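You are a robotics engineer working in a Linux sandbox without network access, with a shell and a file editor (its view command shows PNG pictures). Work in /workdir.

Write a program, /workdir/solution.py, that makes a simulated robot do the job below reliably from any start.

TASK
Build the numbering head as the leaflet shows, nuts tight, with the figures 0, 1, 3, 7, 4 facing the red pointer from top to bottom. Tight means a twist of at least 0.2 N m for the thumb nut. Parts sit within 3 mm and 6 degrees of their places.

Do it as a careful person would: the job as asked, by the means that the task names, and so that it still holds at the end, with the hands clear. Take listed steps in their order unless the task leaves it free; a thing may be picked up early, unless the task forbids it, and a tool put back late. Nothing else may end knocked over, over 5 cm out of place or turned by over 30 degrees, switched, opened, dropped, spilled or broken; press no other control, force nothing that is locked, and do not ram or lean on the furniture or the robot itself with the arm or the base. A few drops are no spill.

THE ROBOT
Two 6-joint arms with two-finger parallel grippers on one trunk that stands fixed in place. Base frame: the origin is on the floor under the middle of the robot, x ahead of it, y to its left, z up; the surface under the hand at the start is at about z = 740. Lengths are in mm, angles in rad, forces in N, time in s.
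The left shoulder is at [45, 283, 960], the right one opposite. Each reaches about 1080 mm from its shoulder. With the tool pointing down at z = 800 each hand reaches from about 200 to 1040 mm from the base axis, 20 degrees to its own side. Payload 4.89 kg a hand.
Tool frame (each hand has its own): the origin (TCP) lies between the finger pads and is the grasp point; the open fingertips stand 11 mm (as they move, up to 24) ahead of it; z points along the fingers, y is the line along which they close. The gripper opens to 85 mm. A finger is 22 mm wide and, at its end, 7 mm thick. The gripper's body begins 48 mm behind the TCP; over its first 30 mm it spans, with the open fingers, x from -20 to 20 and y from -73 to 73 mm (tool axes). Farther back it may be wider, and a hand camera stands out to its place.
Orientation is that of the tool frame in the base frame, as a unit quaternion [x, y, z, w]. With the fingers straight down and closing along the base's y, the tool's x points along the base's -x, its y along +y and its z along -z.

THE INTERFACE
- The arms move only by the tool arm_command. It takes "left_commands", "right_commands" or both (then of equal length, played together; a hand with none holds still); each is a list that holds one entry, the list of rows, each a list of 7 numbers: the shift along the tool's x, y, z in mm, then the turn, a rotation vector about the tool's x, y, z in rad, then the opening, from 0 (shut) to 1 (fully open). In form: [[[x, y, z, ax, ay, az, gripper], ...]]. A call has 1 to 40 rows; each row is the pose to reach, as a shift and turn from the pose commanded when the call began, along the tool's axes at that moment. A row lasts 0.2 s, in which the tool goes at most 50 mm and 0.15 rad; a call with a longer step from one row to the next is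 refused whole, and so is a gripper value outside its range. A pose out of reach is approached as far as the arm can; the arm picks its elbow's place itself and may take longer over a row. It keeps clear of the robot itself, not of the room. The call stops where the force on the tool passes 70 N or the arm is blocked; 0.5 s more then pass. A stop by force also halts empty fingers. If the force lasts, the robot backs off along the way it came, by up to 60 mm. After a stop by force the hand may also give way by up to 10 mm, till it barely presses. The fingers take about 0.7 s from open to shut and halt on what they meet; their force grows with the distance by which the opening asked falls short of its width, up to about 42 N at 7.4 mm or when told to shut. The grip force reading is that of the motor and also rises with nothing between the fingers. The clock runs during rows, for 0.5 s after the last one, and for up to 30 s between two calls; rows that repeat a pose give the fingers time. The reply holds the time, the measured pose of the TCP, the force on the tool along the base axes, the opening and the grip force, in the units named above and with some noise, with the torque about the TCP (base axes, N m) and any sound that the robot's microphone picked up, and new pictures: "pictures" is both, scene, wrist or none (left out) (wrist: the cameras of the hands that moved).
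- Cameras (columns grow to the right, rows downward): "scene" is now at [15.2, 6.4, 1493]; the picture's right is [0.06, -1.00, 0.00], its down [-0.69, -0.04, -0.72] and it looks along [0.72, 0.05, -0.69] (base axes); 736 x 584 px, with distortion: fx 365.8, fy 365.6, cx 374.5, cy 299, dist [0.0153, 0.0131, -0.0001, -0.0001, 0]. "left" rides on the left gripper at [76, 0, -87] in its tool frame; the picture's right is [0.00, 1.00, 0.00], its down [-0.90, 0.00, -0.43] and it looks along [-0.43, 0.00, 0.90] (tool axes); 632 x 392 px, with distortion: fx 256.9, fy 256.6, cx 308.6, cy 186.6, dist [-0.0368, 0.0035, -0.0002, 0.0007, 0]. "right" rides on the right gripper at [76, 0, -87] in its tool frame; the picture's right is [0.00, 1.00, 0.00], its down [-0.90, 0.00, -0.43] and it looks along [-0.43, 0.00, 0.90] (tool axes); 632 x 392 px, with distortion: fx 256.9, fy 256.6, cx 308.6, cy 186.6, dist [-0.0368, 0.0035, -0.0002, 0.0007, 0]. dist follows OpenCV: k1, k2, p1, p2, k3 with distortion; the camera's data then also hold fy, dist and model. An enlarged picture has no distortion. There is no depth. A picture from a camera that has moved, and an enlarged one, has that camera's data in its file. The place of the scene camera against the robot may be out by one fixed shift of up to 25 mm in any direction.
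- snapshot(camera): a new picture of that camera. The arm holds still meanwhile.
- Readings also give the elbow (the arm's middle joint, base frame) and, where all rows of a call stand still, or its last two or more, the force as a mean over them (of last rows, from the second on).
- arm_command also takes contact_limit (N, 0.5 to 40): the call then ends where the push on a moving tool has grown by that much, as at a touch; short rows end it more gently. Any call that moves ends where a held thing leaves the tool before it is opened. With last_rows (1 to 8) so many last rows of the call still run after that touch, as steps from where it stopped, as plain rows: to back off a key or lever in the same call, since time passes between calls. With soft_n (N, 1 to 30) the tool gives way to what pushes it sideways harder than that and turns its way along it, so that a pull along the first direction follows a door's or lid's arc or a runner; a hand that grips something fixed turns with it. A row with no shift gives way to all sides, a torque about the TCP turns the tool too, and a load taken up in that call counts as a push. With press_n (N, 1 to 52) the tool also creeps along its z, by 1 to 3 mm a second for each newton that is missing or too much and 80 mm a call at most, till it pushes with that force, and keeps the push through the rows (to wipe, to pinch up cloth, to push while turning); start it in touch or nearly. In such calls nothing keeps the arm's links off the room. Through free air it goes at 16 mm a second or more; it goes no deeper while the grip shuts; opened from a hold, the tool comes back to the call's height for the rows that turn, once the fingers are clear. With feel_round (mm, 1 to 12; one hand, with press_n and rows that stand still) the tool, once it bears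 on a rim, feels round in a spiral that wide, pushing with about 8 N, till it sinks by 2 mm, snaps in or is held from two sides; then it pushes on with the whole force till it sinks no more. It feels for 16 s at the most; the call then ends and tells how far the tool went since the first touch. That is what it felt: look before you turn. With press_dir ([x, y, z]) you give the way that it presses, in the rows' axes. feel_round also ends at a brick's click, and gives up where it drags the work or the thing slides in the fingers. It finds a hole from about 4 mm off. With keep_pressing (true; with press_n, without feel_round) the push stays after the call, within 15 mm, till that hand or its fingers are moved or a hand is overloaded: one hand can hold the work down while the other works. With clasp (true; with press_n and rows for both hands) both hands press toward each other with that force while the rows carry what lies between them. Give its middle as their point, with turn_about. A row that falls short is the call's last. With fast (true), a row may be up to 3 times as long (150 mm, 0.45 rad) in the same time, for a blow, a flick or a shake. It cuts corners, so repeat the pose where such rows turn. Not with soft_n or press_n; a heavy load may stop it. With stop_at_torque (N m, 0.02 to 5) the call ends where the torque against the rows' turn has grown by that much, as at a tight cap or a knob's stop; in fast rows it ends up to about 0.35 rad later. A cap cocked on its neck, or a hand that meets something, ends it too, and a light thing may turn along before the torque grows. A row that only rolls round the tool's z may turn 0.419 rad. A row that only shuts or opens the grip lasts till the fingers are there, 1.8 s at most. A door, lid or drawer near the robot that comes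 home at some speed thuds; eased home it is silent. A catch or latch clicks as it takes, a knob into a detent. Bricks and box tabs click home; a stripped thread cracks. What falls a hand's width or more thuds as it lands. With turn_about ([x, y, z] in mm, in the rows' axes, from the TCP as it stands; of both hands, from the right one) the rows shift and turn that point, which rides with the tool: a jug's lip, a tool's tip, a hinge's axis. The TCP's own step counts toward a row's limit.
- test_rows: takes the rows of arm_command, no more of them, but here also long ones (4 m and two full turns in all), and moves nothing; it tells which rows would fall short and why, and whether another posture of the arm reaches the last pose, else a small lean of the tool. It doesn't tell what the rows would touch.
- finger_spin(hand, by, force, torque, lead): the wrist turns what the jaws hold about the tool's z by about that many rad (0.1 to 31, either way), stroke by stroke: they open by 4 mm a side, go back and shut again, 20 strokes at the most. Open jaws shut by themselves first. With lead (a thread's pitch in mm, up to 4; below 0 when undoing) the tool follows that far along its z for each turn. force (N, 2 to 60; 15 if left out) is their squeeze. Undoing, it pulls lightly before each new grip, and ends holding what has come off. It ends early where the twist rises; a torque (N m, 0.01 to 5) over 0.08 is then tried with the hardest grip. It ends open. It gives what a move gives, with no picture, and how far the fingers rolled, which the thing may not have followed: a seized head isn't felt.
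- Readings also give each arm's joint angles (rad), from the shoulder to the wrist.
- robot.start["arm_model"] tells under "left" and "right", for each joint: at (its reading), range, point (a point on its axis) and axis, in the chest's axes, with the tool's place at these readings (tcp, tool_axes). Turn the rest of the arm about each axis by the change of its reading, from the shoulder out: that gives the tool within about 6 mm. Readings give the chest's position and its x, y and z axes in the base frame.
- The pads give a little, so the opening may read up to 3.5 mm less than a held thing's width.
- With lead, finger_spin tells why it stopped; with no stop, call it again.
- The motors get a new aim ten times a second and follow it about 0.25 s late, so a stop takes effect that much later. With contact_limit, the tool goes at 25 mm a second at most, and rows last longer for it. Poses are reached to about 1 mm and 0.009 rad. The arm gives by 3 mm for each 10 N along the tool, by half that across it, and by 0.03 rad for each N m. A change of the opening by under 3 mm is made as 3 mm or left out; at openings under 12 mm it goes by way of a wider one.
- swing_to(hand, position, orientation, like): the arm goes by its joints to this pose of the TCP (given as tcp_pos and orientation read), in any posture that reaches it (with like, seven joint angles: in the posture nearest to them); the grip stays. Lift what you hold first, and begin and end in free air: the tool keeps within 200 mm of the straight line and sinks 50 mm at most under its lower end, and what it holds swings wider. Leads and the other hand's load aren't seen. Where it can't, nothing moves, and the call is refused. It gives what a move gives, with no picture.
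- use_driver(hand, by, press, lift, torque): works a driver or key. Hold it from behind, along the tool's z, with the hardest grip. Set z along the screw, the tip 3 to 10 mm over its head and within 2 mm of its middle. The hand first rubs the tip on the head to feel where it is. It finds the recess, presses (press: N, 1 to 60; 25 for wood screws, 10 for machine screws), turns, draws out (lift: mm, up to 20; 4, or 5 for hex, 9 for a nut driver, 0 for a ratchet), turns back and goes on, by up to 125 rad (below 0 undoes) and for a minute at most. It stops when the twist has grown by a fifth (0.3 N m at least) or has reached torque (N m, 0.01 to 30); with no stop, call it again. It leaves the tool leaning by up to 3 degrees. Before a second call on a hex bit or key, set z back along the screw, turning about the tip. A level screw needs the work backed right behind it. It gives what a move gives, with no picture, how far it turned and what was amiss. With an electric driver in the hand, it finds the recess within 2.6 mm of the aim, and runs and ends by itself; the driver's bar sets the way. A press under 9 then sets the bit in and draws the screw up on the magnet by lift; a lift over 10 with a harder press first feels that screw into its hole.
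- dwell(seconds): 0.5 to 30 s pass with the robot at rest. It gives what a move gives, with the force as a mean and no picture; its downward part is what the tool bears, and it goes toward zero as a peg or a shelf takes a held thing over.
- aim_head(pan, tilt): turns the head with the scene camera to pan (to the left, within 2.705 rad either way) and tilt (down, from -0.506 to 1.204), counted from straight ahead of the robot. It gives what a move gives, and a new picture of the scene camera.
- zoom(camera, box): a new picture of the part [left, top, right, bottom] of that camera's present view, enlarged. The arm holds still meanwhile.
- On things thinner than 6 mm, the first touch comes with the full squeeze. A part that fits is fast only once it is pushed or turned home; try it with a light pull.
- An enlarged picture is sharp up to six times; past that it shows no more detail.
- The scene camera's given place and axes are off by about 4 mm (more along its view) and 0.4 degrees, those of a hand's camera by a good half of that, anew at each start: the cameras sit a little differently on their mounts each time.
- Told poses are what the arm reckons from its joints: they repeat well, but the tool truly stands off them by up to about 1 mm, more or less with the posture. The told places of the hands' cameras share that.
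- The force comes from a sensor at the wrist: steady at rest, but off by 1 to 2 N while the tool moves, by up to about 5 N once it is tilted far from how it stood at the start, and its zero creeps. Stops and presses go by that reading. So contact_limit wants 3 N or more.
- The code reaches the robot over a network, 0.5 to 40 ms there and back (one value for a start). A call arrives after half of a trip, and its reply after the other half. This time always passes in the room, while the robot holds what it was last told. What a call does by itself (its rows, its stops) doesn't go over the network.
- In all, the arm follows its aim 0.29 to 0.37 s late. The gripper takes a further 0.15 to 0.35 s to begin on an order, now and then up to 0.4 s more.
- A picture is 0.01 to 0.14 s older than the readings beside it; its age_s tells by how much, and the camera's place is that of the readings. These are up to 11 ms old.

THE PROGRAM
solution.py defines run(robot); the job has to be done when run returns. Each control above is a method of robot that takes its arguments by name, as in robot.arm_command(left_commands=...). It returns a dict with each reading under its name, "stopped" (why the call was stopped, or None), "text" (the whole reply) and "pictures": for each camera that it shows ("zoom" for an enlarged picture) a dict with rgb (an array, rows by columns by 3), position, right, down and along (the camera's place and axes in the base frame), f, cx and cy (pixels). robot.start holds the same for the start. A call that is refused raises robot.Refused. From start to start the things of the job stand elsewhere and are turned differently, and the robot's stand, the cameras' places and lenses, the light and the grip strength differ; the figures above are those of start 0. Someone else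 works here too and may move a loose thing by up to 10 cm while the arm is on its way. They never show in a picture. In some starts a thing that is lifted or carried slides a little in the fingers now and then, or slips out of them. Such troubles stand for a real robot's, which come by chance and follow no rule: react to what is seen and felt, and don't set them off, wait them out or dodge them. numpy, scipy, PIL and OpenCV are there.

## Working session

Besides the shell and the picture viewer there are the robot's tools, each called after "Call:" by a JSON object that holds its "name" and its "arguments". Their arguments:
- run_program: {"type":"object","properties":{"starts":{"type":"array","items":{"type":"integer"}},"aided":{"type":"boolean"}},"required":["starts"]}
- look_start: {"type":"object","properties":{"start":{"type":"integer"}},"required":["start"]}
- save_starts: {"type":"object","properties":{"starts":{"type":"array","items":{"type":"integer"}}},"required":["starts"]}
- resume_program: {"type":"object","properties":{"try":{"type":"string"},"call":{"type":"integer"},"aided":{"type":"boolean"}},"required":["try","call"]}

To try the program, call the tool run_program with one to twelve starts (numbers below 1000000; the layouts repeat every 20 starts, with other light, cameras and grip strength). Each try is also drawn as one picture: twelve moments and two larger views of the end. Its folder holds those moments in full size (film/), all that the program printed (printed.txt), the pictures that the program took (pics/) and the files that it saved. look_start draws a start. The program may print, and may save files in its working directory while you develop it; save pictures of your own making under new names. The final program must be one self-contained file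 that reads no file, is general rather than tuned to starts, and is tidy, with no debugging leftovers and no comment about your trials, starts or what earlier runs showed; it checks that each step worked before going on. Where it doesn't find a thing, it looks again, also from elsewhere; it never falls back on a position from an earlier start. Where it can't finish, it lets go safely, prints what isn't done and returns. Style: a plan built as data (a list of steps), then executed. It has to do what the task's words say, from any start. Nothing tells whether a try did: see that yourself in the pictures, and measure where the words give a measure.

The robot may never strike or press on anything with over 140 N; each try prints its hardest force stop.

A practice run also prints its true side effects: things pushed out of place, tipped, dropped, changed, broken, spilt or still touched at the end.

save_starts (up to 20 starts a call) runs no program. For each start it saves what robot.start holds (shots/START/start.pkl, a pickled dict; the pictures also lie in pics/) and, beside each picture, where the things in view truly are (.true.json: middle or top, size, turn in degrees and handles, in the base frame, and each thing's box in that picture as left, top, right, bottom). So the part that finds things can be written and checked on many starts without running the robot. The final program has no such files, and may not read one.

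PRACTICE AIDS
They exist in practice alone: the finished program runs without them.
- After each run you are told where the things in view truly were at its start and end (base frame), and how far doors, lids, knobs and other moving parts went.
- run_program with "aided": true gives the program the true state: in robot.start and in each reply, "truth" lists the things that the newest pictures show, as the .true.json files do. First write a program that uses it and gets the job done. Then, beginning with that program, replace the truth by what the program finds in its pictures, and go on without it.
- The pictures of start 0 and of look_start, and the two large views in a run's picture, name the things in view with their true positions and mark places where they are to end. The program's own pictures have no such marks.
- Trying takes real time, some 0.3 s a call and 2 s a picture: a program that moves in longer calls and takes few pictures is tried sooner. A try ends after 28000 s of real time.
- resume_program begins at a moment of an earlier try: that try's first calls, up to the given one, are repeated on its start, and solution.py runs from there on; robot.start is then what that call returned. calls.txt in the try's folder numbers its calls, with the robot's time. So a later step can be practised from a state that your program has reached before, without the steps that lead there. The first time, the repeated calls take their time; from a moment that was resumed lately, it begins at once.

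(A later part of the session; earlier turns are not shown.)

```bash
cd /workdir; cat build.sh; ls dev; wc -l dev/p*.py; cat dev/p1_head.py dev/p2_geom.py dev/p3_shapes.py
```

```text
#!/bin/bash
# dev/sol.py = parts + logging; dev/final.py = parts without the note() lines
cd /workdir; cat dev/p[0-9]*.py dev/debug_tail.py > dev/sol.py
cat dev/p[0-9]*.py | grep -v '^ *note(' > dev/final.py
brief.py
dbg.py
debug_tail.py
e1.py
e2.py
e3.py
e4.py
e5.py
e6.py
final.py
lib0.py
old
p1_head.py
p2_geom.py
p3_shapes.py
p4_vision.py
p5_survey.py
p6_arm.py
p7_bench.py
p8_plan.py
p9_job.py
resume_tail.py
sol.py
t1.py
t2.py
t3.py
t4.py
t5.py
t6.py
t7.py
t8.py
tools.py
   15 dev/p1_head.py
   42 dev/p2_geom.py
  219 dev/p3_shapes.py
  189 dev/p4_vision.py
  138 dev/p5_survey.py
  223 dev/p6_arm.py
  341 dev/p7_bench.py
  178 dev/p8_plan.py
  364 dev/p9_job.py
 1709 total
"""Builds the numbering head: five rings and figure discs, sleeve, cheek, two nuts.

Things are first found with the head camera, then measured with a hand camera by
fitting their known outlines to the picture.  A tool pose is [x, y, z, yaw, tilt]:
yaw turns about the vertical, tilt about the line along which the fingers close.
Lengths are in mm, angles in rad.
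"""
from dataclasses import dataclass, field
from functools import cached_property, lru_cache, partial
from itertools import combinations

import cv2
import numpy as np
from scipy.spatial.transform import Rotation

# ---------------------------------------------------------------- geometry

UP = np.array([0.0, 0.0, 1.0])
norm = np.linalg.norm


class Trouble(Exception):
    """A step did not go as planned; the table has to be looked at again."""


def unit(vector):
    return vector / norm(vector, axis=-1, keepdims=True)


def wrap(angle):
    return (angle + np.pi) % (2 * np.pi) - np.pi


def heading(angle):
    return np.array([np.cos(angle), np.sin(angle), 0.0])


def bearing(vector):
    return np.arctan2(vector[1], vector[0])


def turn(rotation_vector):
    return cv2.Rodrigues(np.asarray(rotation_vector, float))[0]


def tool_axes(pose):
    """The tool's axes as columns; with tilt > 0 the fingers lean away from the camera."""
    ahead = heading(pose[3])
    along = np.sin(pose[4]) * ahead - np.cos(pose[4]) * UP
    across = -np.cos(pose[4]) * ahead - np.sin(pose[4]) * UP
    return np.column_stack([across, heading(pose[3] + np.pi / 2), along])


def shifted(pose, shift):
    return np.concatenate([pose[:3] + shift, pose[3:]])


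# ---------------------------------------------------------------- the parts

def circle(radius, count=48):
    angles = np.arange(count) * 2 * np.pi / count
    return radius * np.column_stack([np.cos(angles), np.sin(angles)])


def polygon(corners, spacing):
    """The outline through the corners, with points put in between."""
    corners = np.asarray(corners, float)
    return np.vstack([np.linspace(a, b, int(np.ceil(norm(b - a) / spacing)), endpoint=False)
                      for a, b in zip(corners, np.roll(corners, -1, axis=0))])


def rectangle(length, width, spacing):
    return polygon(np.array([[1, 1], [-1, 1], [-1, -1], [1, -1]]) * [length / 2, width / 2], spacing)


def at_height(outline, z):
    return np.column_stack([outline, np.full(len(outline), float(z))])


def sides(outline, z):
    """Middle points and directions of the pieces of a closed outline."""
    start = at_height(outline, z)
    end = np.roll(start, -1, axis=0)
    return (start + end) / 2, unit(end - start)


def uprights(xy, low, high):
    """Points and directions along a line parallel to z."""
    heights = np.arange(low + 1, high - 0.5, 2.0)
    return np.array([[*xy, z] for z in heights]).reshape(-1, 3), np.tile(UP, (len(heights), 1))


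def prism_edges(outline, low, high, eye):
    """The rims and the outermost upright edges of a prism, as far as they are seen from eye."""
    found = []
    for sign, z in ((1, high), (-1, low)):
        points, along = sides(outline, z)
        facing = np.sum((eye - points) * np.cross(along, UP), axis=1) > 0
        seen = facing | (sign * (eye[2] - z) > 0)
        found.append((points[seen], along[seen]))
    return found + [uprights(corner, low, high) for corner in outline[facing != np.roll(facing, 1)]]


def joined(edges):
    return tuple(np.vstack(column) for column in zip(*edges))


@dataclass(eq=False)
class Shape:
    """A prism about z, centred on its origin; its lowest part may be a narrower foot."""
    name: str
    outline: np.ndarray
    height: float
    width: float
    colour: str
    holes: tuple = ()
    faces: int = 0
    foot: float = 0.0
    one_way_up: bool = False

    def edges(self, eye):
        """Points and directions of the edges that can be seen from eye."""
        top, under = self.height / 2, self.foot - self.height / 2
        found = prism_edges(self.outline, under, top, eye)
        if abs(eye[2]) - top > 0.25 * norm(eye):
            found += [sides(circle(radius, 32) + [x, 0], np.sign(eye[2]) * top) for x, radius in self.holes]
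        if self.foot:
            points, along = joined(prism_edges(circle(FOOT_RADIUS, 32), -top, under, eye))
            passing = points + (eye - points) * (under - points[:, 2:]) / (eye[2] - points[:, 2:])
            in_sight = (points[:, 2] < under) & ((eye[2] < under) | (norm(passing[:, :2], axis=1) > self.width / 2))
            stands_out = (points @ eye > -top * eye[2]) | (-eye[2] < 0.6 * norm(eye))
            found.append((points[in_sight & stands_out], along[in_sight & stands_out]))
        return joined(found)

    def corners(self):
        return np.vstack([at_height(self.outline, sign * self.height / 2) for sign in (1, -1)])

    def gap_to(self, points):
        """The distance from the box round it to the nearest of the points."""
        return norm(np.maximum(abs(points) - [*self.outline.max(axis=0), self.height / 2], 0), axis=1).min()

    @cached_property
    def skin(self):
        """Points all over its top and sides, for keeping clear of it."""
        spacing = max(4.0, self.width / 30)
        x, y = np.meshgrid(*(np.arange(-limit, limit, spacing) for limit in self.outline.max(axis=0)))
        inside = [cv2.pointPolygonTest(np.float32(self.outline), xy, False) > 0 for xy in zip(x.flat, y.flat)]
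        levels = np.linspace(self.height / 2, -self.height / 2, int(self.height / 6) + 1)
        return np.vstack([at_height(np.column_stack([x.flat, y.flat])[inside], self.height / 2)]
                         + [at_height(self.outline[::2], z) for z in levels])


class BaseShape(Shape):
    """The plate with its pointer and posts; x runs towards the pointer."""

    def edges(self, eye):
        top = self.height / 2
        points, along = sides(self.outline, top)
        outward = np.cross(along, UP)
        facing = np.sum((eye - points) * outward, axis=1) > 0
        core = points - FILLET * outward - UP * np.where(facing, self.height - FILLET, FILLET)[:, None]
        graze = unit(np.cross(along, eye - core))
        graze *= np.sign(np.sum(graze * (core - [0, 0, 0]), axis=1))[:, None]
        found = [(core + FILLET * graze, along), sides(polygon(POINTER, 2.0), top + 1)]
        tip = top + POST_HEIGHT
        for x, radius in POSTS.values():
            side = unit(np.cross(UP, eye - [x, 0, 0]))[:2]
            for sign in (1, -1):
                found.append(uprights([x, 0] + sign * radius * side, top + 20, tip - THREAD_LENGTH))
                found.append(uprights([x, 0] + sign * THREAD_RADIUS * side, tip - THREAD_LENGTH, tip - 1))
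            found.append(sides(circle(TIP_RADIUS, 24) + [x, 0], tip))
        return joined(found)


FILLET, FOOT_RADIUS = 3.5, 8.0
POINTER = [(41.0, 0.0), (60.0, -9.0), (60.0, 9.0)]
POSTS = {"front": (14.0, 5.0), "rear": (-40.0, 3.95)}
POST_HEIGHT, THREAD_LENGTH, THREAD_RADIUS, TIP_RADIUS = 111.0, 20.0, 4.0, 3.0

BASE = BaseShape("base", rectangle(130, 110, 4.0), 18, 110, "green")
RING = Shape("spacer ring", circle(13), 5, 26, "brass", ((0, 5.3),))
NUT = Shape("thumb nut", circle(13), 14, 26, "brass", ((0, 4.3),), foot=4, one_way_up=True)
SLEEVE = Shape("distance sleeve", circle(9), 90, 18, "black", ((0, 4.5),))
CHEEK = Shape("top cheek", rectangle(86, 26, 2.5), 8, 26, "green", ((-27, 4.85), (27, 4.85)), faces=2)
DISC = Shape("figure disc", polygon(circle(24.2, 20)[1::2], 2.5), 13, 46.8, "white", ((0, 5.3),), faces=10,
             one_way_up=True)
POST = Shape("post", circle(5, 16), POST_HEIGHT, 10, "steel")
BOARD = Shape("spacer board", rectangle(300, 60, 2.5), 8, 60, "wood")
RAIL = Shape("rail", rectangle(290, 14, 2.0), 8, 14, "wood")
STAND = Shape("peg stand", circle(35), 10, 70, "wood")
PEG = Shape("peg", circle(4, 16), 20, 8, "wood")
LEAFLET = Shape("leaflet", rectangle(298, 421, 6.0), 2, 421, "white")

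TABLE_Z = 740.0
PLATE_Z = TABLE_Z + BASE.height
TIP_Z = PLATE_Z + POST_HEIGHT
RAIL_Z = TABLE_Z + BOARD.height + RAIL.height
LEAFLET_LEAN = 0.48


@dataclass(eq=False)
class Thing:
    shape: Shape
    centre: np.ndarray
    axes: np.ndarray = field(default_factory=lambda: np.eye(3))

    @property
    def yaw(self):
        return bearing(self.axes[:, 0])

    @property
    def lean(self):
        return np.arccos(np.clip(self.axes[2, 2], -1, 1))

    @property
    def is_flat(self):
        return np.sin(self.lean) < 0.07

    @property
    def bottom(self):
        return self.corners()[:, 2].min()

    @property
    def top(self):
        return self.corners()[:, 2].max()

    def place(self, points):
        return np.asarray(points, float) @ self.axes.T + self.centre

    def local(self, points):
        return (points - self.centre) @ self.axes

    def corners(self):
        return self.place(self.shape.corners())

    def distance(self, other):
        return norm((self.centre - other.centre)[:2])


def standing(shape, spot, floor=TABLE_Z, yaw=0.0):
    return Thing(shape, np.array([spot[0], spot[1], floor + shape.height / 2]), turn(yaw * UP))


def lying(shape, spot, floor, axes):
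    thing = Thing(shape, np.array([spot[0], spot[1], 0.0]), axes)
    return Thing(shape, thing.centre + (floor - thing.bottom) * UP, axes)


@lru_cache
def ways_to_lie(shape):
    """Orientations, a few mm of outline apart, in which a fallen part may have come to rest."""
    step = min(0.35, 7 / norm(shape.corners(), axis=1).max())
    found = []
    for lean in np.linspace(0, np.pi, 2 * int(np.pi / 2 / step) + 1):
        if shape.one_way_up or lean < 1.6:
            count = int(2 * np.pi * (1 if shape.faces == 2 else np.sin(lean)) / step) + 1
            yaws = np.arange(count) * 2 * np.pi / count if count > 1 or not shape.faces else (0, 0.21, 0.42)
            found += [turn(yaw * UP) @ turn([0, lean, 0]) for yaw in yaws]
    if shape is CHEEK:
        found = [axes for axes in found if axes[2, 2] > 0.7]
        found += [turn(yaw * UP) @ turn([roll, 0, 0]) for roll in (0.4, 0.8) for yaw in np.arange(0, 2 * np.pi, step)]
    return found


def overturned(thing):
    return Thing(thing.shape, thing.centre, thing.axes * [1, -1, -1])


def levelled(thing):
    """The thing quite flat if it nearly is, and counted as upright if either side may be up."""
    if not thing.is_flat:
        return thing
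    flat = Thing(thing.shape, thing.centre, turn(thing.yaw * UP))
    return overturned(flat) if thing.shape.one_way_up and thing.lean > 1 else flat
```

```bash
cd /workdir; cat dev/p4_vision.py dev/p5_survey.py
```

```text
# ---------------------------------------------------------------- measuring in pictures

class View:
    """A camera without distortion; axes holds its right, down and along as columns."""

    def __init__(self, picture, eye=None, axes=None):
        self.rgb = picture["rgb"]
        self.eye = np.array(picture["position"] if eye is None else eye, float)
        self.axes = camera_axes(picture) if axes is None else axes
        self.f, self.middle = picture["f"], np.array([picture["cx"], picture["cy"]])
        self.size = np.array(self.rgb.shape[1::-1])
        self.cover = np.zeros(self.rgb.shape[:2], np.float32)
        self.smooth = cv2.GaussianBlur(self.rgb.astype(np.float32), (0, 0), 1.0)
        self.edge_maps = lru_cache(maxsize=4)(self.find_edges)

    def project(self, points):
        seen = (points - self.eye) @ self.axes
        return self.middle + self.f * seen[..., :2] / np.maximum(seen[..., 2:], 1.0)

    def box_round(self, points):
        """The zoom box that holds the points."""
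        pixels = np.clip(self.project(points), 0, self.size)
        low = np.minimum(np.floor(pixels.min(axis=0)), self.size - 24)
        return [int(v) for v in (*low, *np.maximum(np.ceil(pixels.max(axis=0)), low + 24))]

    def hide(self, points):
        """Leaves out of all measuring what lies behind the convex body with these corners."""
        pixels = np.clip(self.project(points), -2e4, 2e4).astype(np.int32)
        body = cv2.fillConvexPoly(np.zeros_like(self.cover), cv2.convexHull(pixels), float(points[:, 2].max()))
        self.cover = np.maximum(self.cover, cv2.dilate(body, np.ones((5, 5))))

    def shows(self, points):
        pixels = self.project(points)
        inside = np.all((pixels >= 2) & (pixels < self.size - 3), axis=-1)
        return inside & (points[..., 2] > sample(self.cover, pixels, cv2.INTER_NEAREST))

    def find_edges(self, blur, count=8):
        """For each of count directions, how clearly there is an edge across it."""
        image = cv2.GaussianBlur(self.smooth, (0, 0), blur)
        gx, gy = (cv2.Sobel(image, -1, dx, 1 - dx) * blur / 8 for dx in (1, 0))
        xx, xy, yy = (np.sum(a * b, axis=2) for a, b in ((gx, gx), (gx, gy), (gy, gy)))
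        maps = []
        for angle in np.arange(count) * np.pi / count:
            c, s = np.cos(angle), np.sin(angle)
            across = np.maximum(c * c * xx + 2 * c * s * xy + s * s * yy, 0)
            maps.append(np.sqrt(across) * across / (xx + yy + 1e-3) / (np.sqrt(xx + yy) + 12))
        return np.array(maps, np.float32)


def camera_axes(picture):
    return Rotation.from_matrix(np.column_stack([picture[k] for k in ("right", "down", "along")])).as_matrix()


def sample(image, pixels, how=cv2.INTER_LINEAR):
    flat = pixels.reshape(-1, pixels.shape[-2], 2).astype(np.float32)
    return cv2.remap(image, flat, None, how).reshape(pixels.shape[:-1] + image.shape[2:])


def seen_edges(view, thing):
    """The thing's edge points in space, their pixels and the edge normals in the picture."""
    eye = thing.local(view.eye)
    points, along = thing.shape.edges(eye)
    crosswise = abs(along @ unit(eye)) < 0.9
    points, along = points[crosswise], along[crosswise]
    pixels = view.project(thing.place(points))
    tangent = unit(view.project(thing.place(points + 0.1 * along)) - pixels + 1e-9)
    return thing.place(points), pixels, tangent[:, ::-1] * [1, -1]


def search(view, guesses, span, plane, keep):
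    """Slides each guess by up to span in a plane; returns those that lie best on edges."""
    plane = np.eye(3)[:2] if plane is None else plane
    pixel = norm(guesses[0].centre - view.eye) / view.f
    step = max(span / 20, 2.5 * pixel)
    maps = view.edge_maps(round(0.7 * step / pixel))
    ticks = np.arange(-np.ceil(span / step), np.ceil(span / step) + 1) * step
    shifts = np.stack(np.meshgrid(ticks, ticks), axis=-1) @ plane
    peaks = []
    for guess in guesses:
        points, _, normals = seen_edges(view, guess)
        way = np.round(np.arctan2(normals[:, 1], normals[:, 0]) / np.pi * len(maps)).astype(int) % len(maps)
        points = points + shifts[:, :, None]
        column, row = np.moveaxis(np.clip(np.round(view.project(points)), 0, view.size - 1).astype(int), -1, 0)
        score = np.where(view.shows(points), maps[way, row, column], 0.15).mean(axis=-1)
        for i, j in zip(*np.nonzero(score >= cv2.dilate(score, np.ones((3, 3))))):
            peaks.append((score[i, j], Thing(guess.shape, guess.centre + shifts[i, j], guess.axes)))
    return [thing for _, thing in sorted(peaks, key=lambda peak: -peak[0])[:keep]], step / pixel


def edge_offsets(view, pixels, normals, window):
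    """How far along each normal the nearest clear edge lies, and how clear it is."""
    offsets = np.arange(-window - 1.5, window + 1.6, 0.5)
    line = pixels[:, None] + offsets[:, None] * normals[:, None]
    aside = normals[:, None, ::-1] * [1, -1]
    profile = sum(sample(view.smooth, line + k * aside) for k in (-2, 0, 2)) / 3
    slope = norm(profile[:, 2:] - profile[:, :-2], axis=-1)
    before, here, after = slope[:, :-2], slope[:, 1:-1], slope[:, 2:]
    offsets = offsets[2:-2]
    clearness = np.where((here >= before) & (here > after), here ** 2 / (here ** 2 + 16), 0)
    best = np.argmax(clearness * here ** 0.3 * np.exp(-(offsets / window) ** 2), axis=1)
    before, here, after, clearness = (a[np.arange(len(best)), best] for a in (before, here, after, clearness))
    between = np.clip(0.5 * (before - after) / np.minimum(before - 2 * here + after, -1e-6), -0.5, 0.5)
    return offsets[best] + 0.5 * between, clearness


def refine(view, guess, slack, frame, window):
    """Fits a thing to the picture's edges; returns it and the share of its edges that agree.

    slack tells how far it may be expected to shift along and turn about the frame's axes.
    """
    thing, state = guess, np.zeros(6)
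    for window in np.geomspace(max(window, 4.0), 2.0, 7):
        points, pixels, normals = seen_edges(view, thing)
        shown = view.shows(points)
        if shown.sum() < max(20, 0.25 * len(shown)):
            return thing, 0.0
        points, pixels, normals = points[shown], pixels[shown], normals[shown]
        offsets, clearness = edge_offsets(view, pixels, normals, window)
        moves = [*frame.T, *(np.cross(axis, points - thing.centre) for axis in frame.T)]
        slopes = np.column_stack([np.sum((view.project(points + 1e-3 * move) - pixels) * normals, axis=1)
                                  for move in moves]) * 1e3
        change = np.zeros(6)
        for _ in range(4):
            weight = clearness / (1 + ((offsets - slopes @ change) / (0.4 * window)) ** 2) ** 2
            weighted = slopes.T * weight * 2 / window
            change = np.linalg.solve(weighted @ slopes + np.diag(slack ** -2.0),
                                     weighted @ offsets - state / slack ** 2)
        state += change
        thing = Thing(guess.shape, guess.centre + frame @ state[:3], turn(frame @ state[3:]) @ guess.axes)
    return thing, float(np.mean(clearness * np.exp(-((offsets - slopes @ change) / 1.2) ** 2)))


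def measure(view, guesses, span, slack, frame=np.eye(3), plane=None, likely=lambda thing: 1.0):
    """The best fit near any of the guesses, and the share of its edges that agree, times how likely it is."""
    starts, window = search(view, guesses, span, plane, keep=4 + len(guesses) // 15)
    fits = [refine(view, start, np.array(slack, float), frame, 2 * window) for start in starts]
    return max(((thing, quality * likely(thing)) for thing, quality in fits), key=lambda fit: fit[1])


def drawn_figures():
    """The figures 0 to 9 as they are printed on a disc, 4 pixels to the mm."""
    cells = np.zeros((10, 40, 30), np.float32)
    for figure, cell in enumerate(cells):
        page = cv2.putText(np.zeros((150, 150), np.uint8), str(figure), (20, 120), cv2.FONT_HERSHEY_SIMPLEX, 4, 1, 15)
        left, top, width, height = cv2.boundingRect(page)
        half = 6 if figure == 1 else 11
        cell[4:36, 15 - half:15 + half] = cv2.resize(page[top:top + height, left:left + width], (2 * half, 32))
        cell[:] = cv2.GaussianBlur(cell, (0, 0), 1.5)
    return cells.reshape(10, -1)


FIGURES = drawn_figures()
FIGURE_STEP = np.pi / 5


def figure_cells(view, disc):
    """The brightness all over the ten places on the disc's top where figures stand, and which of them are seen."""
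    out, aside = np.meshgrid(17.5 + (np.arange(40) - 19.5) / 4, (np.arange(30) - 14.5) / 4, indexing="ij")
    cell = np.column_stack([out.ravel(), aside.ravel(), np.full(out.size, DISC.height / 2)])
    points = np.array([disc.place(cell @ turn(k * FIGURE_STEP * UP).T) for k in range(10)])
    return sample(view.smooth, view.project(points)).sum(axis=2), view.shows(points).all(axis=1)


def read_disc(view, disc):
    """The disc with its x turned to the figure 0, or None if its figures can't be made out."""
    cells, shown = figure_cells(view, disc)
    if shown.sum() < 4:
        return None
    ink, drawn = (unit(values - values.mean(axis=1, keepdims=True) + 1e-6) for values in (-cells, FIGURES))
    scores = np.array([np.sum(ink * np.roll(drawn, k, axis=0), axis=1)[shown].mean() for k in range(10)])
    second, best = np.argsort(scores)[-2:]
    note("read", scores[best], scores[best] - scores[second], np.median((cells.std(axis=1) / cells.mean(axis=1))[shown]))
    if scores[best] - scores[second] < 0.1:
        return None
    return Thing(DISC, disc.centre, disc.axes @ turn(best * FIGURE_STEP * UP))


def figures_on_top(view, disc):
    """The disc with its z to the side that bears the figures, as far as this view tells."""
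    facing = unit(view.eye - disc.centre) @ disc.axes[:, 2]
    seen = disc if facing > 0 else overturned(disc)
    cells, shown = figure_cells(view, seen)
    if abs(facing) < 0.3 or shown.sum() < 4:
        return disc
    if np.median((cells.std(axis=1) / cells.mean(axis=1))[shown]) < 0.04:
        return overturned(seen)
    return read_disc(view, seen) or seen


# ---------------------------------------------------------------- finding things on the table

CELL = 2.0
GRID = np.stack(np.meshgrid(np.arange(450, 1300, CELL), np.arange(-900, 900, CELL), [0.0], indexing="ij"), -1)[:, :, 0]


def colours(view, table):
    """Which pixels have which of the things' colours, judged against the table's own."""
    logs = np.log(view.smooth + 8)
    tint = np.dstack([logs[..., 0] - logs[..., 1], logs[..., 1] - logs[..., 2], logs.mean(axis=2)])
    points = GRID + TABLE_Z * UP
    wood = np.median(sample(tint, view.project(points))[table & view.shows(points)], axis=0)
    red, yellow, light = np.moveaxis(tint - wood, 2, 0)
    return {"wood": (abs(red) < 0.07) & (abs(yellow) < 0.1) & (light > -0.7),
            "white": (red < -0.08) & (red > -0.32) & (yellow < -0.13) & (light > -0.7),
            "green": (red < -0.3) & (light < 0.2),
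            "brass": (yellow > 0.33) & (light > -1.3),
            "black": light < -1.1}


class TableMap:
    """The colours that some views show, laid out as if seen from straight above."""

    def __init__(self, views, table=None):
        ahead = (abs(GRID[..., 0] - 820) < 140) & (abs(GRID[..., 1]) < 450)
        self.views = views
        self.colours = [colours(view, ahead if table is None else table) for view in views]
        self.table = table
        if table is None:
            wood = largest_patch(self.layer("wood", TABLE_Z), 12)
            middle, size, angle = cv2.minAreaRect(cv2.findNonZero(wood))
            corners = cv2.boxPoints((middle, (size[0] - 20 / CELL, size[1] - 20 / CELL), angle))
            self.table = cv2.fillConvexPoly(np.zeros_like(wood), corners.astype(np.int32), 1) > 0

    def layer(self, colour, z):
        """Where the colour is seen, if it lies at that height."""
        points, found = GRID + z * UP, np.zeros(GRID.shape[:2], bool)
        for view, classes in zip(self.views, self.colours):
            seen = sample(classes[colour].astype(np.uint8), view.project(points), cv2.INTER_NEAREST) > 0
            found |= seen & view.shows(points)
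        return found.astype(np.uint8)

    def hide(self, points):
        for view in self.views:
            view.hide(points)

    def shows(self, thing):
        return any(view.shows(thing.corners()).mean() > 0.8 for view in self.views)

    def best_view(self, thing):
        return max(self.views, key=lambda view: view.shows(thing.corners()).mean()
                   - 0.1 * norm(view.project(thing.centre) / view.size - 0.5))

    def leaflet(self):
        """The leaflet, found by its white foot; it leans back from there."""
        found = self.matches("white", TABLE_Z, rectangle(40, LEAFLET.width + 6, 50), np.arange(-8, 9) * 0.025, 0.25)
        if not found:
            raise Trouble("the leaflet isn't seen")
        spot, yaw = found[0]
        axes = turn(yaw * UP) @ turn([0, LEAFLET_LEAN - np.pi / 2, 0])
        foot = spot + TABLE_Z * UP - 22 * heading(yaw)
        return Thing(LEAFLET, foot + LEAFLET.outline[:, 0].max() * axes[:, 0], axes)

    def base(self):
        """Where the plate of the base lies, roughly."""
        share = cv2.blur(self.layer("green", PLATE_Z - 5).astype(np.float32), (65, 65)) * self.table
        if share.max() < 0.4:
            raise Trouble("the base isn't seen")
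        return GRID.reshape(-1, 3)[share.argmax()]

    def matches(self, colour, z, outline, yaws=(0.0,), least=0.35):
        """Places and yaws at which the colour fills an outline but not the band round it."""
        layer, half = self.layer(colour, z).astype(np.float32), int(norm(outline, axis=1).max() / CELL) + 10
        scores = []
        for yaw in yaws:
            corners = np.round((at_height(outline, 0) @ turn(yaw * UP).T)[:, 1::-1] / CELL + half)
            inside = cv2.fillConvexPoly(np.zeros((2 * half + 1,) * 2, np.float32), corners.astype(np.int32), 1)
            band = cv2.dilate(inside, np.ones((15, 15))) - inside
            scores.append(cv2.filter2D(layer, -1, inside / inside.sum() - band / band.sum()))
        best, score = np.argmax(scores, axis=0), np.max(scores, axis=0) * self.table
        return [(GRID[at], yaws[best[at]]) for at in peaks(score, least, 1.7 * outline.max())]

    def sleeves(self):
        """Places where something black stands upright."""
        points = GRID + (TABLE_Z + 15) * UP
        shares = []
        for view, classes in zip(self.views, self.colours):
            black = cv2.blur(classes["black"].astype(np.float32), (5, 5))
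            column = np.mean([sample(black, view.project(points + z * UP)) for z in range(-5, 86, 10)], axis=0)
            shares.append(column * self.table * view.shows(points))
        return [GRID[at] for at in peaks(np.max(shares, axis=0), 0.6, 150)]

    def patches(self, colour):
        """The few places where most of the colour is seen."""
        share = cv2.blur(self.layer(colour, TABLE_Z + 8).astype(np.float32), (11, 11)) * self.table
        return [GRID[at] for at in peaks(share, 0.2, 55)[:4]]

    def parts(self, base):
        """All loose parts that are seen, each with the place it was seen from."""
        groups = [[standing(DISC, spot, yaw=yaw) for yaw in (0, 0.21, 0.42)]
                  for spot, _ in self.matches("white", TABLE_Z + DISC.height, circle(22))]
        groups += [[standing(RING, spot, RAIL_Z), standing(NUT, spot)]
                   for spot, _ in self.matches("brass", TABLE_Z + NUT.height, RING.outline)]
        groups += [[standing(SLEEVE, spot, TABLE_Z + STAND.height)] for spot in self.sleeves()]
        found = [self.fit(group) for group in groups]
        self.hide(base.corners())
        found += [self.fit([standing(CHEEK, spot, yaw=yaw + more) for more in (-0.1, 0, 0.1)])
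                  for spot, yaw in self.matches("green", TABLE_Z + CHEEK.height, CHEEK.outline, HALF_TURN)]
        return [(thing, eye) for thing, eye, quality in found if quality > 0.38]

    def fit(self, guesses):
        view = self.best_view(guesses[0])
        thing, quality = measure(view, guesses, 12, LYING_FLAT)
        return thing, view.eye, quality


HALF_TURN = np.arange(18) * np.pi / 18
LYING_FLAT = (5, 5, 0.1, 0.001, 0.001, 0.1)


def largest_patch(mask, narrowest):
    """The largest connected patch of the mask, without its thin offshoots."""
    mask = cv2.morphologyEx(mask, cv2.MORPH_OPEN, np.ones((int(narrowest / CELL) | 1,) * 2))
    count, labels, stats, _ = cv2.connectedComponentsWithStats(mask)
    if count < 2:
        raise Trouble("the table isn't seen")
    return (labels == 1 + stats[1:, cv2.CC_STAT_AREA].argmax()).astype(np.uint8)


def peaks(score, least, apart):
    """The grid cells where the score is highest, no two of them close together."""
    score, found = cv2.GaussianBlur(score.astype(np.float32), (0, 0), 1.0), []
    while score.max() > least and len(found) < 12:
        found.append(np.unravel_index(score.argmax(), score.shape))
        cv2.circle(score, (int(found[-1][1]), int(found[-1][0])), int(apart / CELL), 0, cv2.FILLED)
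    return found
```

```bash
cd /workdir; cat dev/p6_arm.py
```

```text
# ---------------------------------------------------------------- the arms

FULL_OPENING = 85.0
PAD_HALF_WIDTH = 11.0
EYE_IN_TOOL = np.array([75.6, 0.0, -86.6])
TOOL_LENGTH, WRIST_LENGTH, WRIST_OFFSET, LINK_RADIUS = 242.0, 100.0, 134.0, 55.0
STRETCH, ROLL = 806.0, 2.95
ROW_SHIFT, ROW_TURN, ROWS_A_CALL = 25.0, 0.12, 25
TOUCH_FORCE = 6.0
SMALLEST_VIEW = 32.0


def fingertip(opening):
    """How far the fingertips stand ahead of the TCP."""
    return np.interp(opening, [17, 25, 36, 46, 59, 72, 85], [24, 23.6, 22.8, 21.5, 18.9, 15.5, 11])


def gripper_boxes(opening):
    """Lowest and highest corners of boxes that hold the gripper's half with y > 0."""
    tip, pad = fingertip(opening), opening / 2
    return np.array([[[-PAD_HALF_WIDTH, pad, tip - 8], [PAD_HALF_WIDTH, pad + 8, tip]],
                     [[-PAD_HALF_WIDTH, pad, tip - 36], [PAD_HALF_WIDTH, pad + 15, tip - 8]],
                     [[-20, pad, -78], [20, pad + 31, tip - 36]],
                     [[-20, 8, -55], [20, pad + 8, tip - 40]],
                     [[-20, 0, -78], [20, 45, -48]],
                     [[-40, 0, -TOOL_LENGTH], [40, 45, -78]],
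                     [[38, 0, -125], [98, 25, -78]],
                     [[-63, 0, -135], [-38, 30, -75]]])


def box_corners(boxes):
    return np.stack([boxes[:, choice, range(3)] for choice in np.ndindex(2, 2, 2)], axis=1)


def underside(pose, opening, held=None):
    """The height of the lowest point of the gripper and of what it holds."""
    points = box_corners(gripper_boxes(opening)).reshape(-1, 3)
    if held is not None:
        points = np.vstack([points, held.corners()])
    return pose[2] + np.min(points @ tool_axes(pose)[2])


def line(start, end):
    """Poses a row apart, up to end."""
    way = end - start
    rows = int(max(norm(way[:3]) / ROW_SHIFT, norm(way[3:]) / ROW_TURN)) + 1
    return list(np.linspace(start, end, rows + 1)[1:])


def path_through(poses):
    return [pose for start, end in zip(poses, poses[1:]) if norm(end - start) > 1e-6 for pose in line(start, end)]


def in_tool(thing, pose):
    axes = tool_axes(pose)
    return Thing(thing.shape, (thing.centre - pose[:3]) @ axes, axes.T @ thing.axes)


class Controls:
    """The robot's controls, with the latest readings."""

    def __init__(self, robot):
        self.robot, self.readings = robot, robot.start

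    def call(self, control, **arguments):
        try:
            reply = getattr(self.robot, control)(**arguments)
        except self.robot.Refused as refusal:
            raise Trouble(f"{control} was refused: {refusal}") from refusal
        if "left_tcp_pos" in reply:
            self.readings = reply
        return reply

    def zoom(self, camera, whole, points):
        return self.call("zoom", camera=camera, box=whole.box_round(points))["pictures"]["zoom"]


class Arm:
    def __init__(self, controls, side):
        start = controls.robot.start
        self.controls, self.side, self.sign = controls, side, 1 if side == "left" else -1
        self.shoulder = np.add(start["chest position"], start["arm_model"][side]["point"][0])
        self.lens = start["pictures"][side]
        self.eye, self.camera_axes = EYE_IN_TOOL, self.axes.T @ camera_axes(self.lens)
        self.home = np.array([560.0, self.shoulder[1], 1160.0, 0.0, 0.0])
        self.asked_opening = FULL_OPENING
        self.held = None

    def reading(self, name):
        return self.controls.readings[f"{self.side}_{name}"]

    @property
    def position(self):
        return np.array(self.reading("tcp_pos"))

    @property
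    def axes(self):
        return Rotation.from_quat(self.reading("orientation")).as_matrix()

    @property
    def opening(self):
        return float(self.reading("opening"))

    @property
    def pose(self):
        axes = self.axes
        yaw = bearing(axes[:, 1]) - np.pi / 2
        return self.unwound(np.array([*self.position, yaw, np.arctan2(axes[:, 2] @ heading(yaw), -axes[2, 2])]))

    def from_tool(self, thing):
        return Thing(thing.shape, self.position + self.axes @ thing.centre, self.axes @ thing.axes)

    def to_tool(self, thing):
        return Thing(thing.shape, (thing.centre - self.position) @ self.axes, self.axes.T @ thing.axes)

    # What the arm can reach, and how near it comes to things.

    def posture(self, pose):
        """The bearing of the arm's plane, the wrist's outer and inner joint, and the tool's roll."""
        axes = tool_axes(pose)
        outer = pose[:3] - TOOL_LENGTH * axes[:, 2]
        away = outer - self.shoulder
        swing = bearing(away) + self.sign * np.arcsin(min(1, WRIST_OFFSET / norm(away[:2])))
        link = unit(np.cross(axes[:, 2], heading(swing + np.pi / 2)))
        return swing, outer, outer - WRIST_LENGTH * link, np.arctan2(link @ axes[:, 1], -link @ axes[:, 0])

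    def unwound(self, pose):
        swing = self.posture(pose)[0]
        return np.array([*pose[:3], swing + wrap(pose[3] - swing), pose[4]])

    def shortfall(self, pose):
        swing, _, inner, _ = self.posture(pose)
        return np.hypot((inner - self.shoulder) @ heading(swing), inner[2] - self.shoulder[2]) - STRETCH

    def reaches(self, pose):
        swing, _, _, roll = self.posture(pose)
        return self.shortfall(pose) <= 0 and max(abs(roll), abs(wrap(pose[3] - swing))) <= ROLL

    def drawn_in(self, pose, by=0.0):
        """The pose moved towards the shoulder by that much, and on till it is within reach."""
        inward = heading(bearing(self.shoulder - pose[:3]))
        for _ in range(5):
            pose = shifted(pose, inward * by)
            by = max(0.0, self.shortfall(pose))
        return pose

    def gaps(self, pose, obstacles, opening, held=None):
        """The distance from the hand and forearm to each obstacle, and from all but the fingers to the table."""
        axes, boxes = tool_axes(pose), gripper_boxes(opening)
        swing, outer, inner, _ = self.posture(pose)
        forearm = inner + self.sign * WRIST_OFFSET * heading(swing + np.pi / 2)
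        links = np.vstack([outer, inner, np.linspace(forearm, (3 * forearm + self.shoulder) / 4, 4)])
        gaps = [pose[2] + np.min(box_corners(boxes[2:]) @ axes[2]) - TABLE_Z]
        for points in obstacles:
            gap = 100.0
            local = (points - pose[:3]) @ axes
            local = local[np.sum((local + 70 * UP) ** 2, axis=1) < 185 ** 2]
            if len(local):
                if held is not None:
                    gap = held.shape.gap_to(held.local(local))
                local[:, 1] = abs(local[:, 1])
                outside = np.maximum(np.maximum(boxes[:, None, 0] - local, local - boxes[:, None, 1]), 0)
                gap = min(gap, np.sqrt(np.sum(outside ** 2, axis=-1).min()))
            high = points[points[:, 2] > links[:, 2].min() - LINK_RADIUS - 30]
            if len(high):
                gap = min(gap, norm(high[:, None] - links, axis=-1).min() - LINK_RADIUS)
            gaps.append(gap)
        return np.array(gaps)

    # Moving and looking.

    def play(self, rows, **options):
        """Runs the rows; tells whether they were ended early, as the options asked."""
        rows = [[float(value) for value in (*row, self.asked_opening / FULL_OPENING)] for row in rows]
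        stopped = self.controls.call("arm_command", **{f"{self.side}_commands": [rows]}, **options)["stopped"]
        if self.held is not None and ("left the tool" in (stopped or "") or self.opening < self.held.shape.width - 6):
            name, self.held = self.held.shape.name, None
            raise Trouble(f"the {name} slipped out of the fingers")
        if stopped and not options:
            raise Trouble(f"the {self.side} arm was stopped: {stopped}")
        return bool(stopped)

    def follow(self, poses, **options):
        poses = [*poses, poses[-1]]
        for first in range(0, len(poses), ROWS_A_CALL):
            position, axes = self.position, self.axes
            rows = [[*((pose[:3] - position) @ axes), *Rotation.from_matrix(axes.T @ tool_axes(pose)).as_rotvec()]
                    for pose in poses[first:first + ROWS_A_CALL]]
            if self.play(rows, **options):
                return True
        if norm(self.position - poses[-1][:3]) > 6:
            raise Trouble(f"the {self.side} arm didn't get there")
        return False

    def go(self, pose):
        self.follow(line(self.pose, pose))

    def touch(self, pose, force=TOUCH_FORCE):
        """Goes slowly towards the pose; tells whether it met something on the way."""
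        return self.follow(line(self.pose, pose), contact_limit=force)

    def rise(self, height):
        self.go(self.drawn_in(shifted(self.pose, height * UP)))

    def set_opening(self, opening):
        if opening != self.asked_opening:
            self.asked_opening = opening
            self.play(np.zeros((2, 6)))

    def view(self, points, past_gripper=True):
        """An enlarged picture of the points from this hand's camera."""
        eye, axes = self.position + self.axes @ self.eye, self.axes @ self.camera_axes
        points = np.vstack([points, points.mean(axis=0) + at_height(circle(SMALLEST_VIEW, 4), 0) @ axes.T])
        view = View(self.controls.zoom(self.side, View(self.lens, eye, axes), points), eye, axes)
        if past_gripper:
            for corners in box_corners(gripper_boxes(self.opening)[:3]):
                for mirror in (1, -1):
                    view.hide(self.position + (corners * [1, mirror, 1]) @ self.axes.T)
            if self.held is not None:
                view.hide(self.from_tool(self.held).corners())
        return view
```

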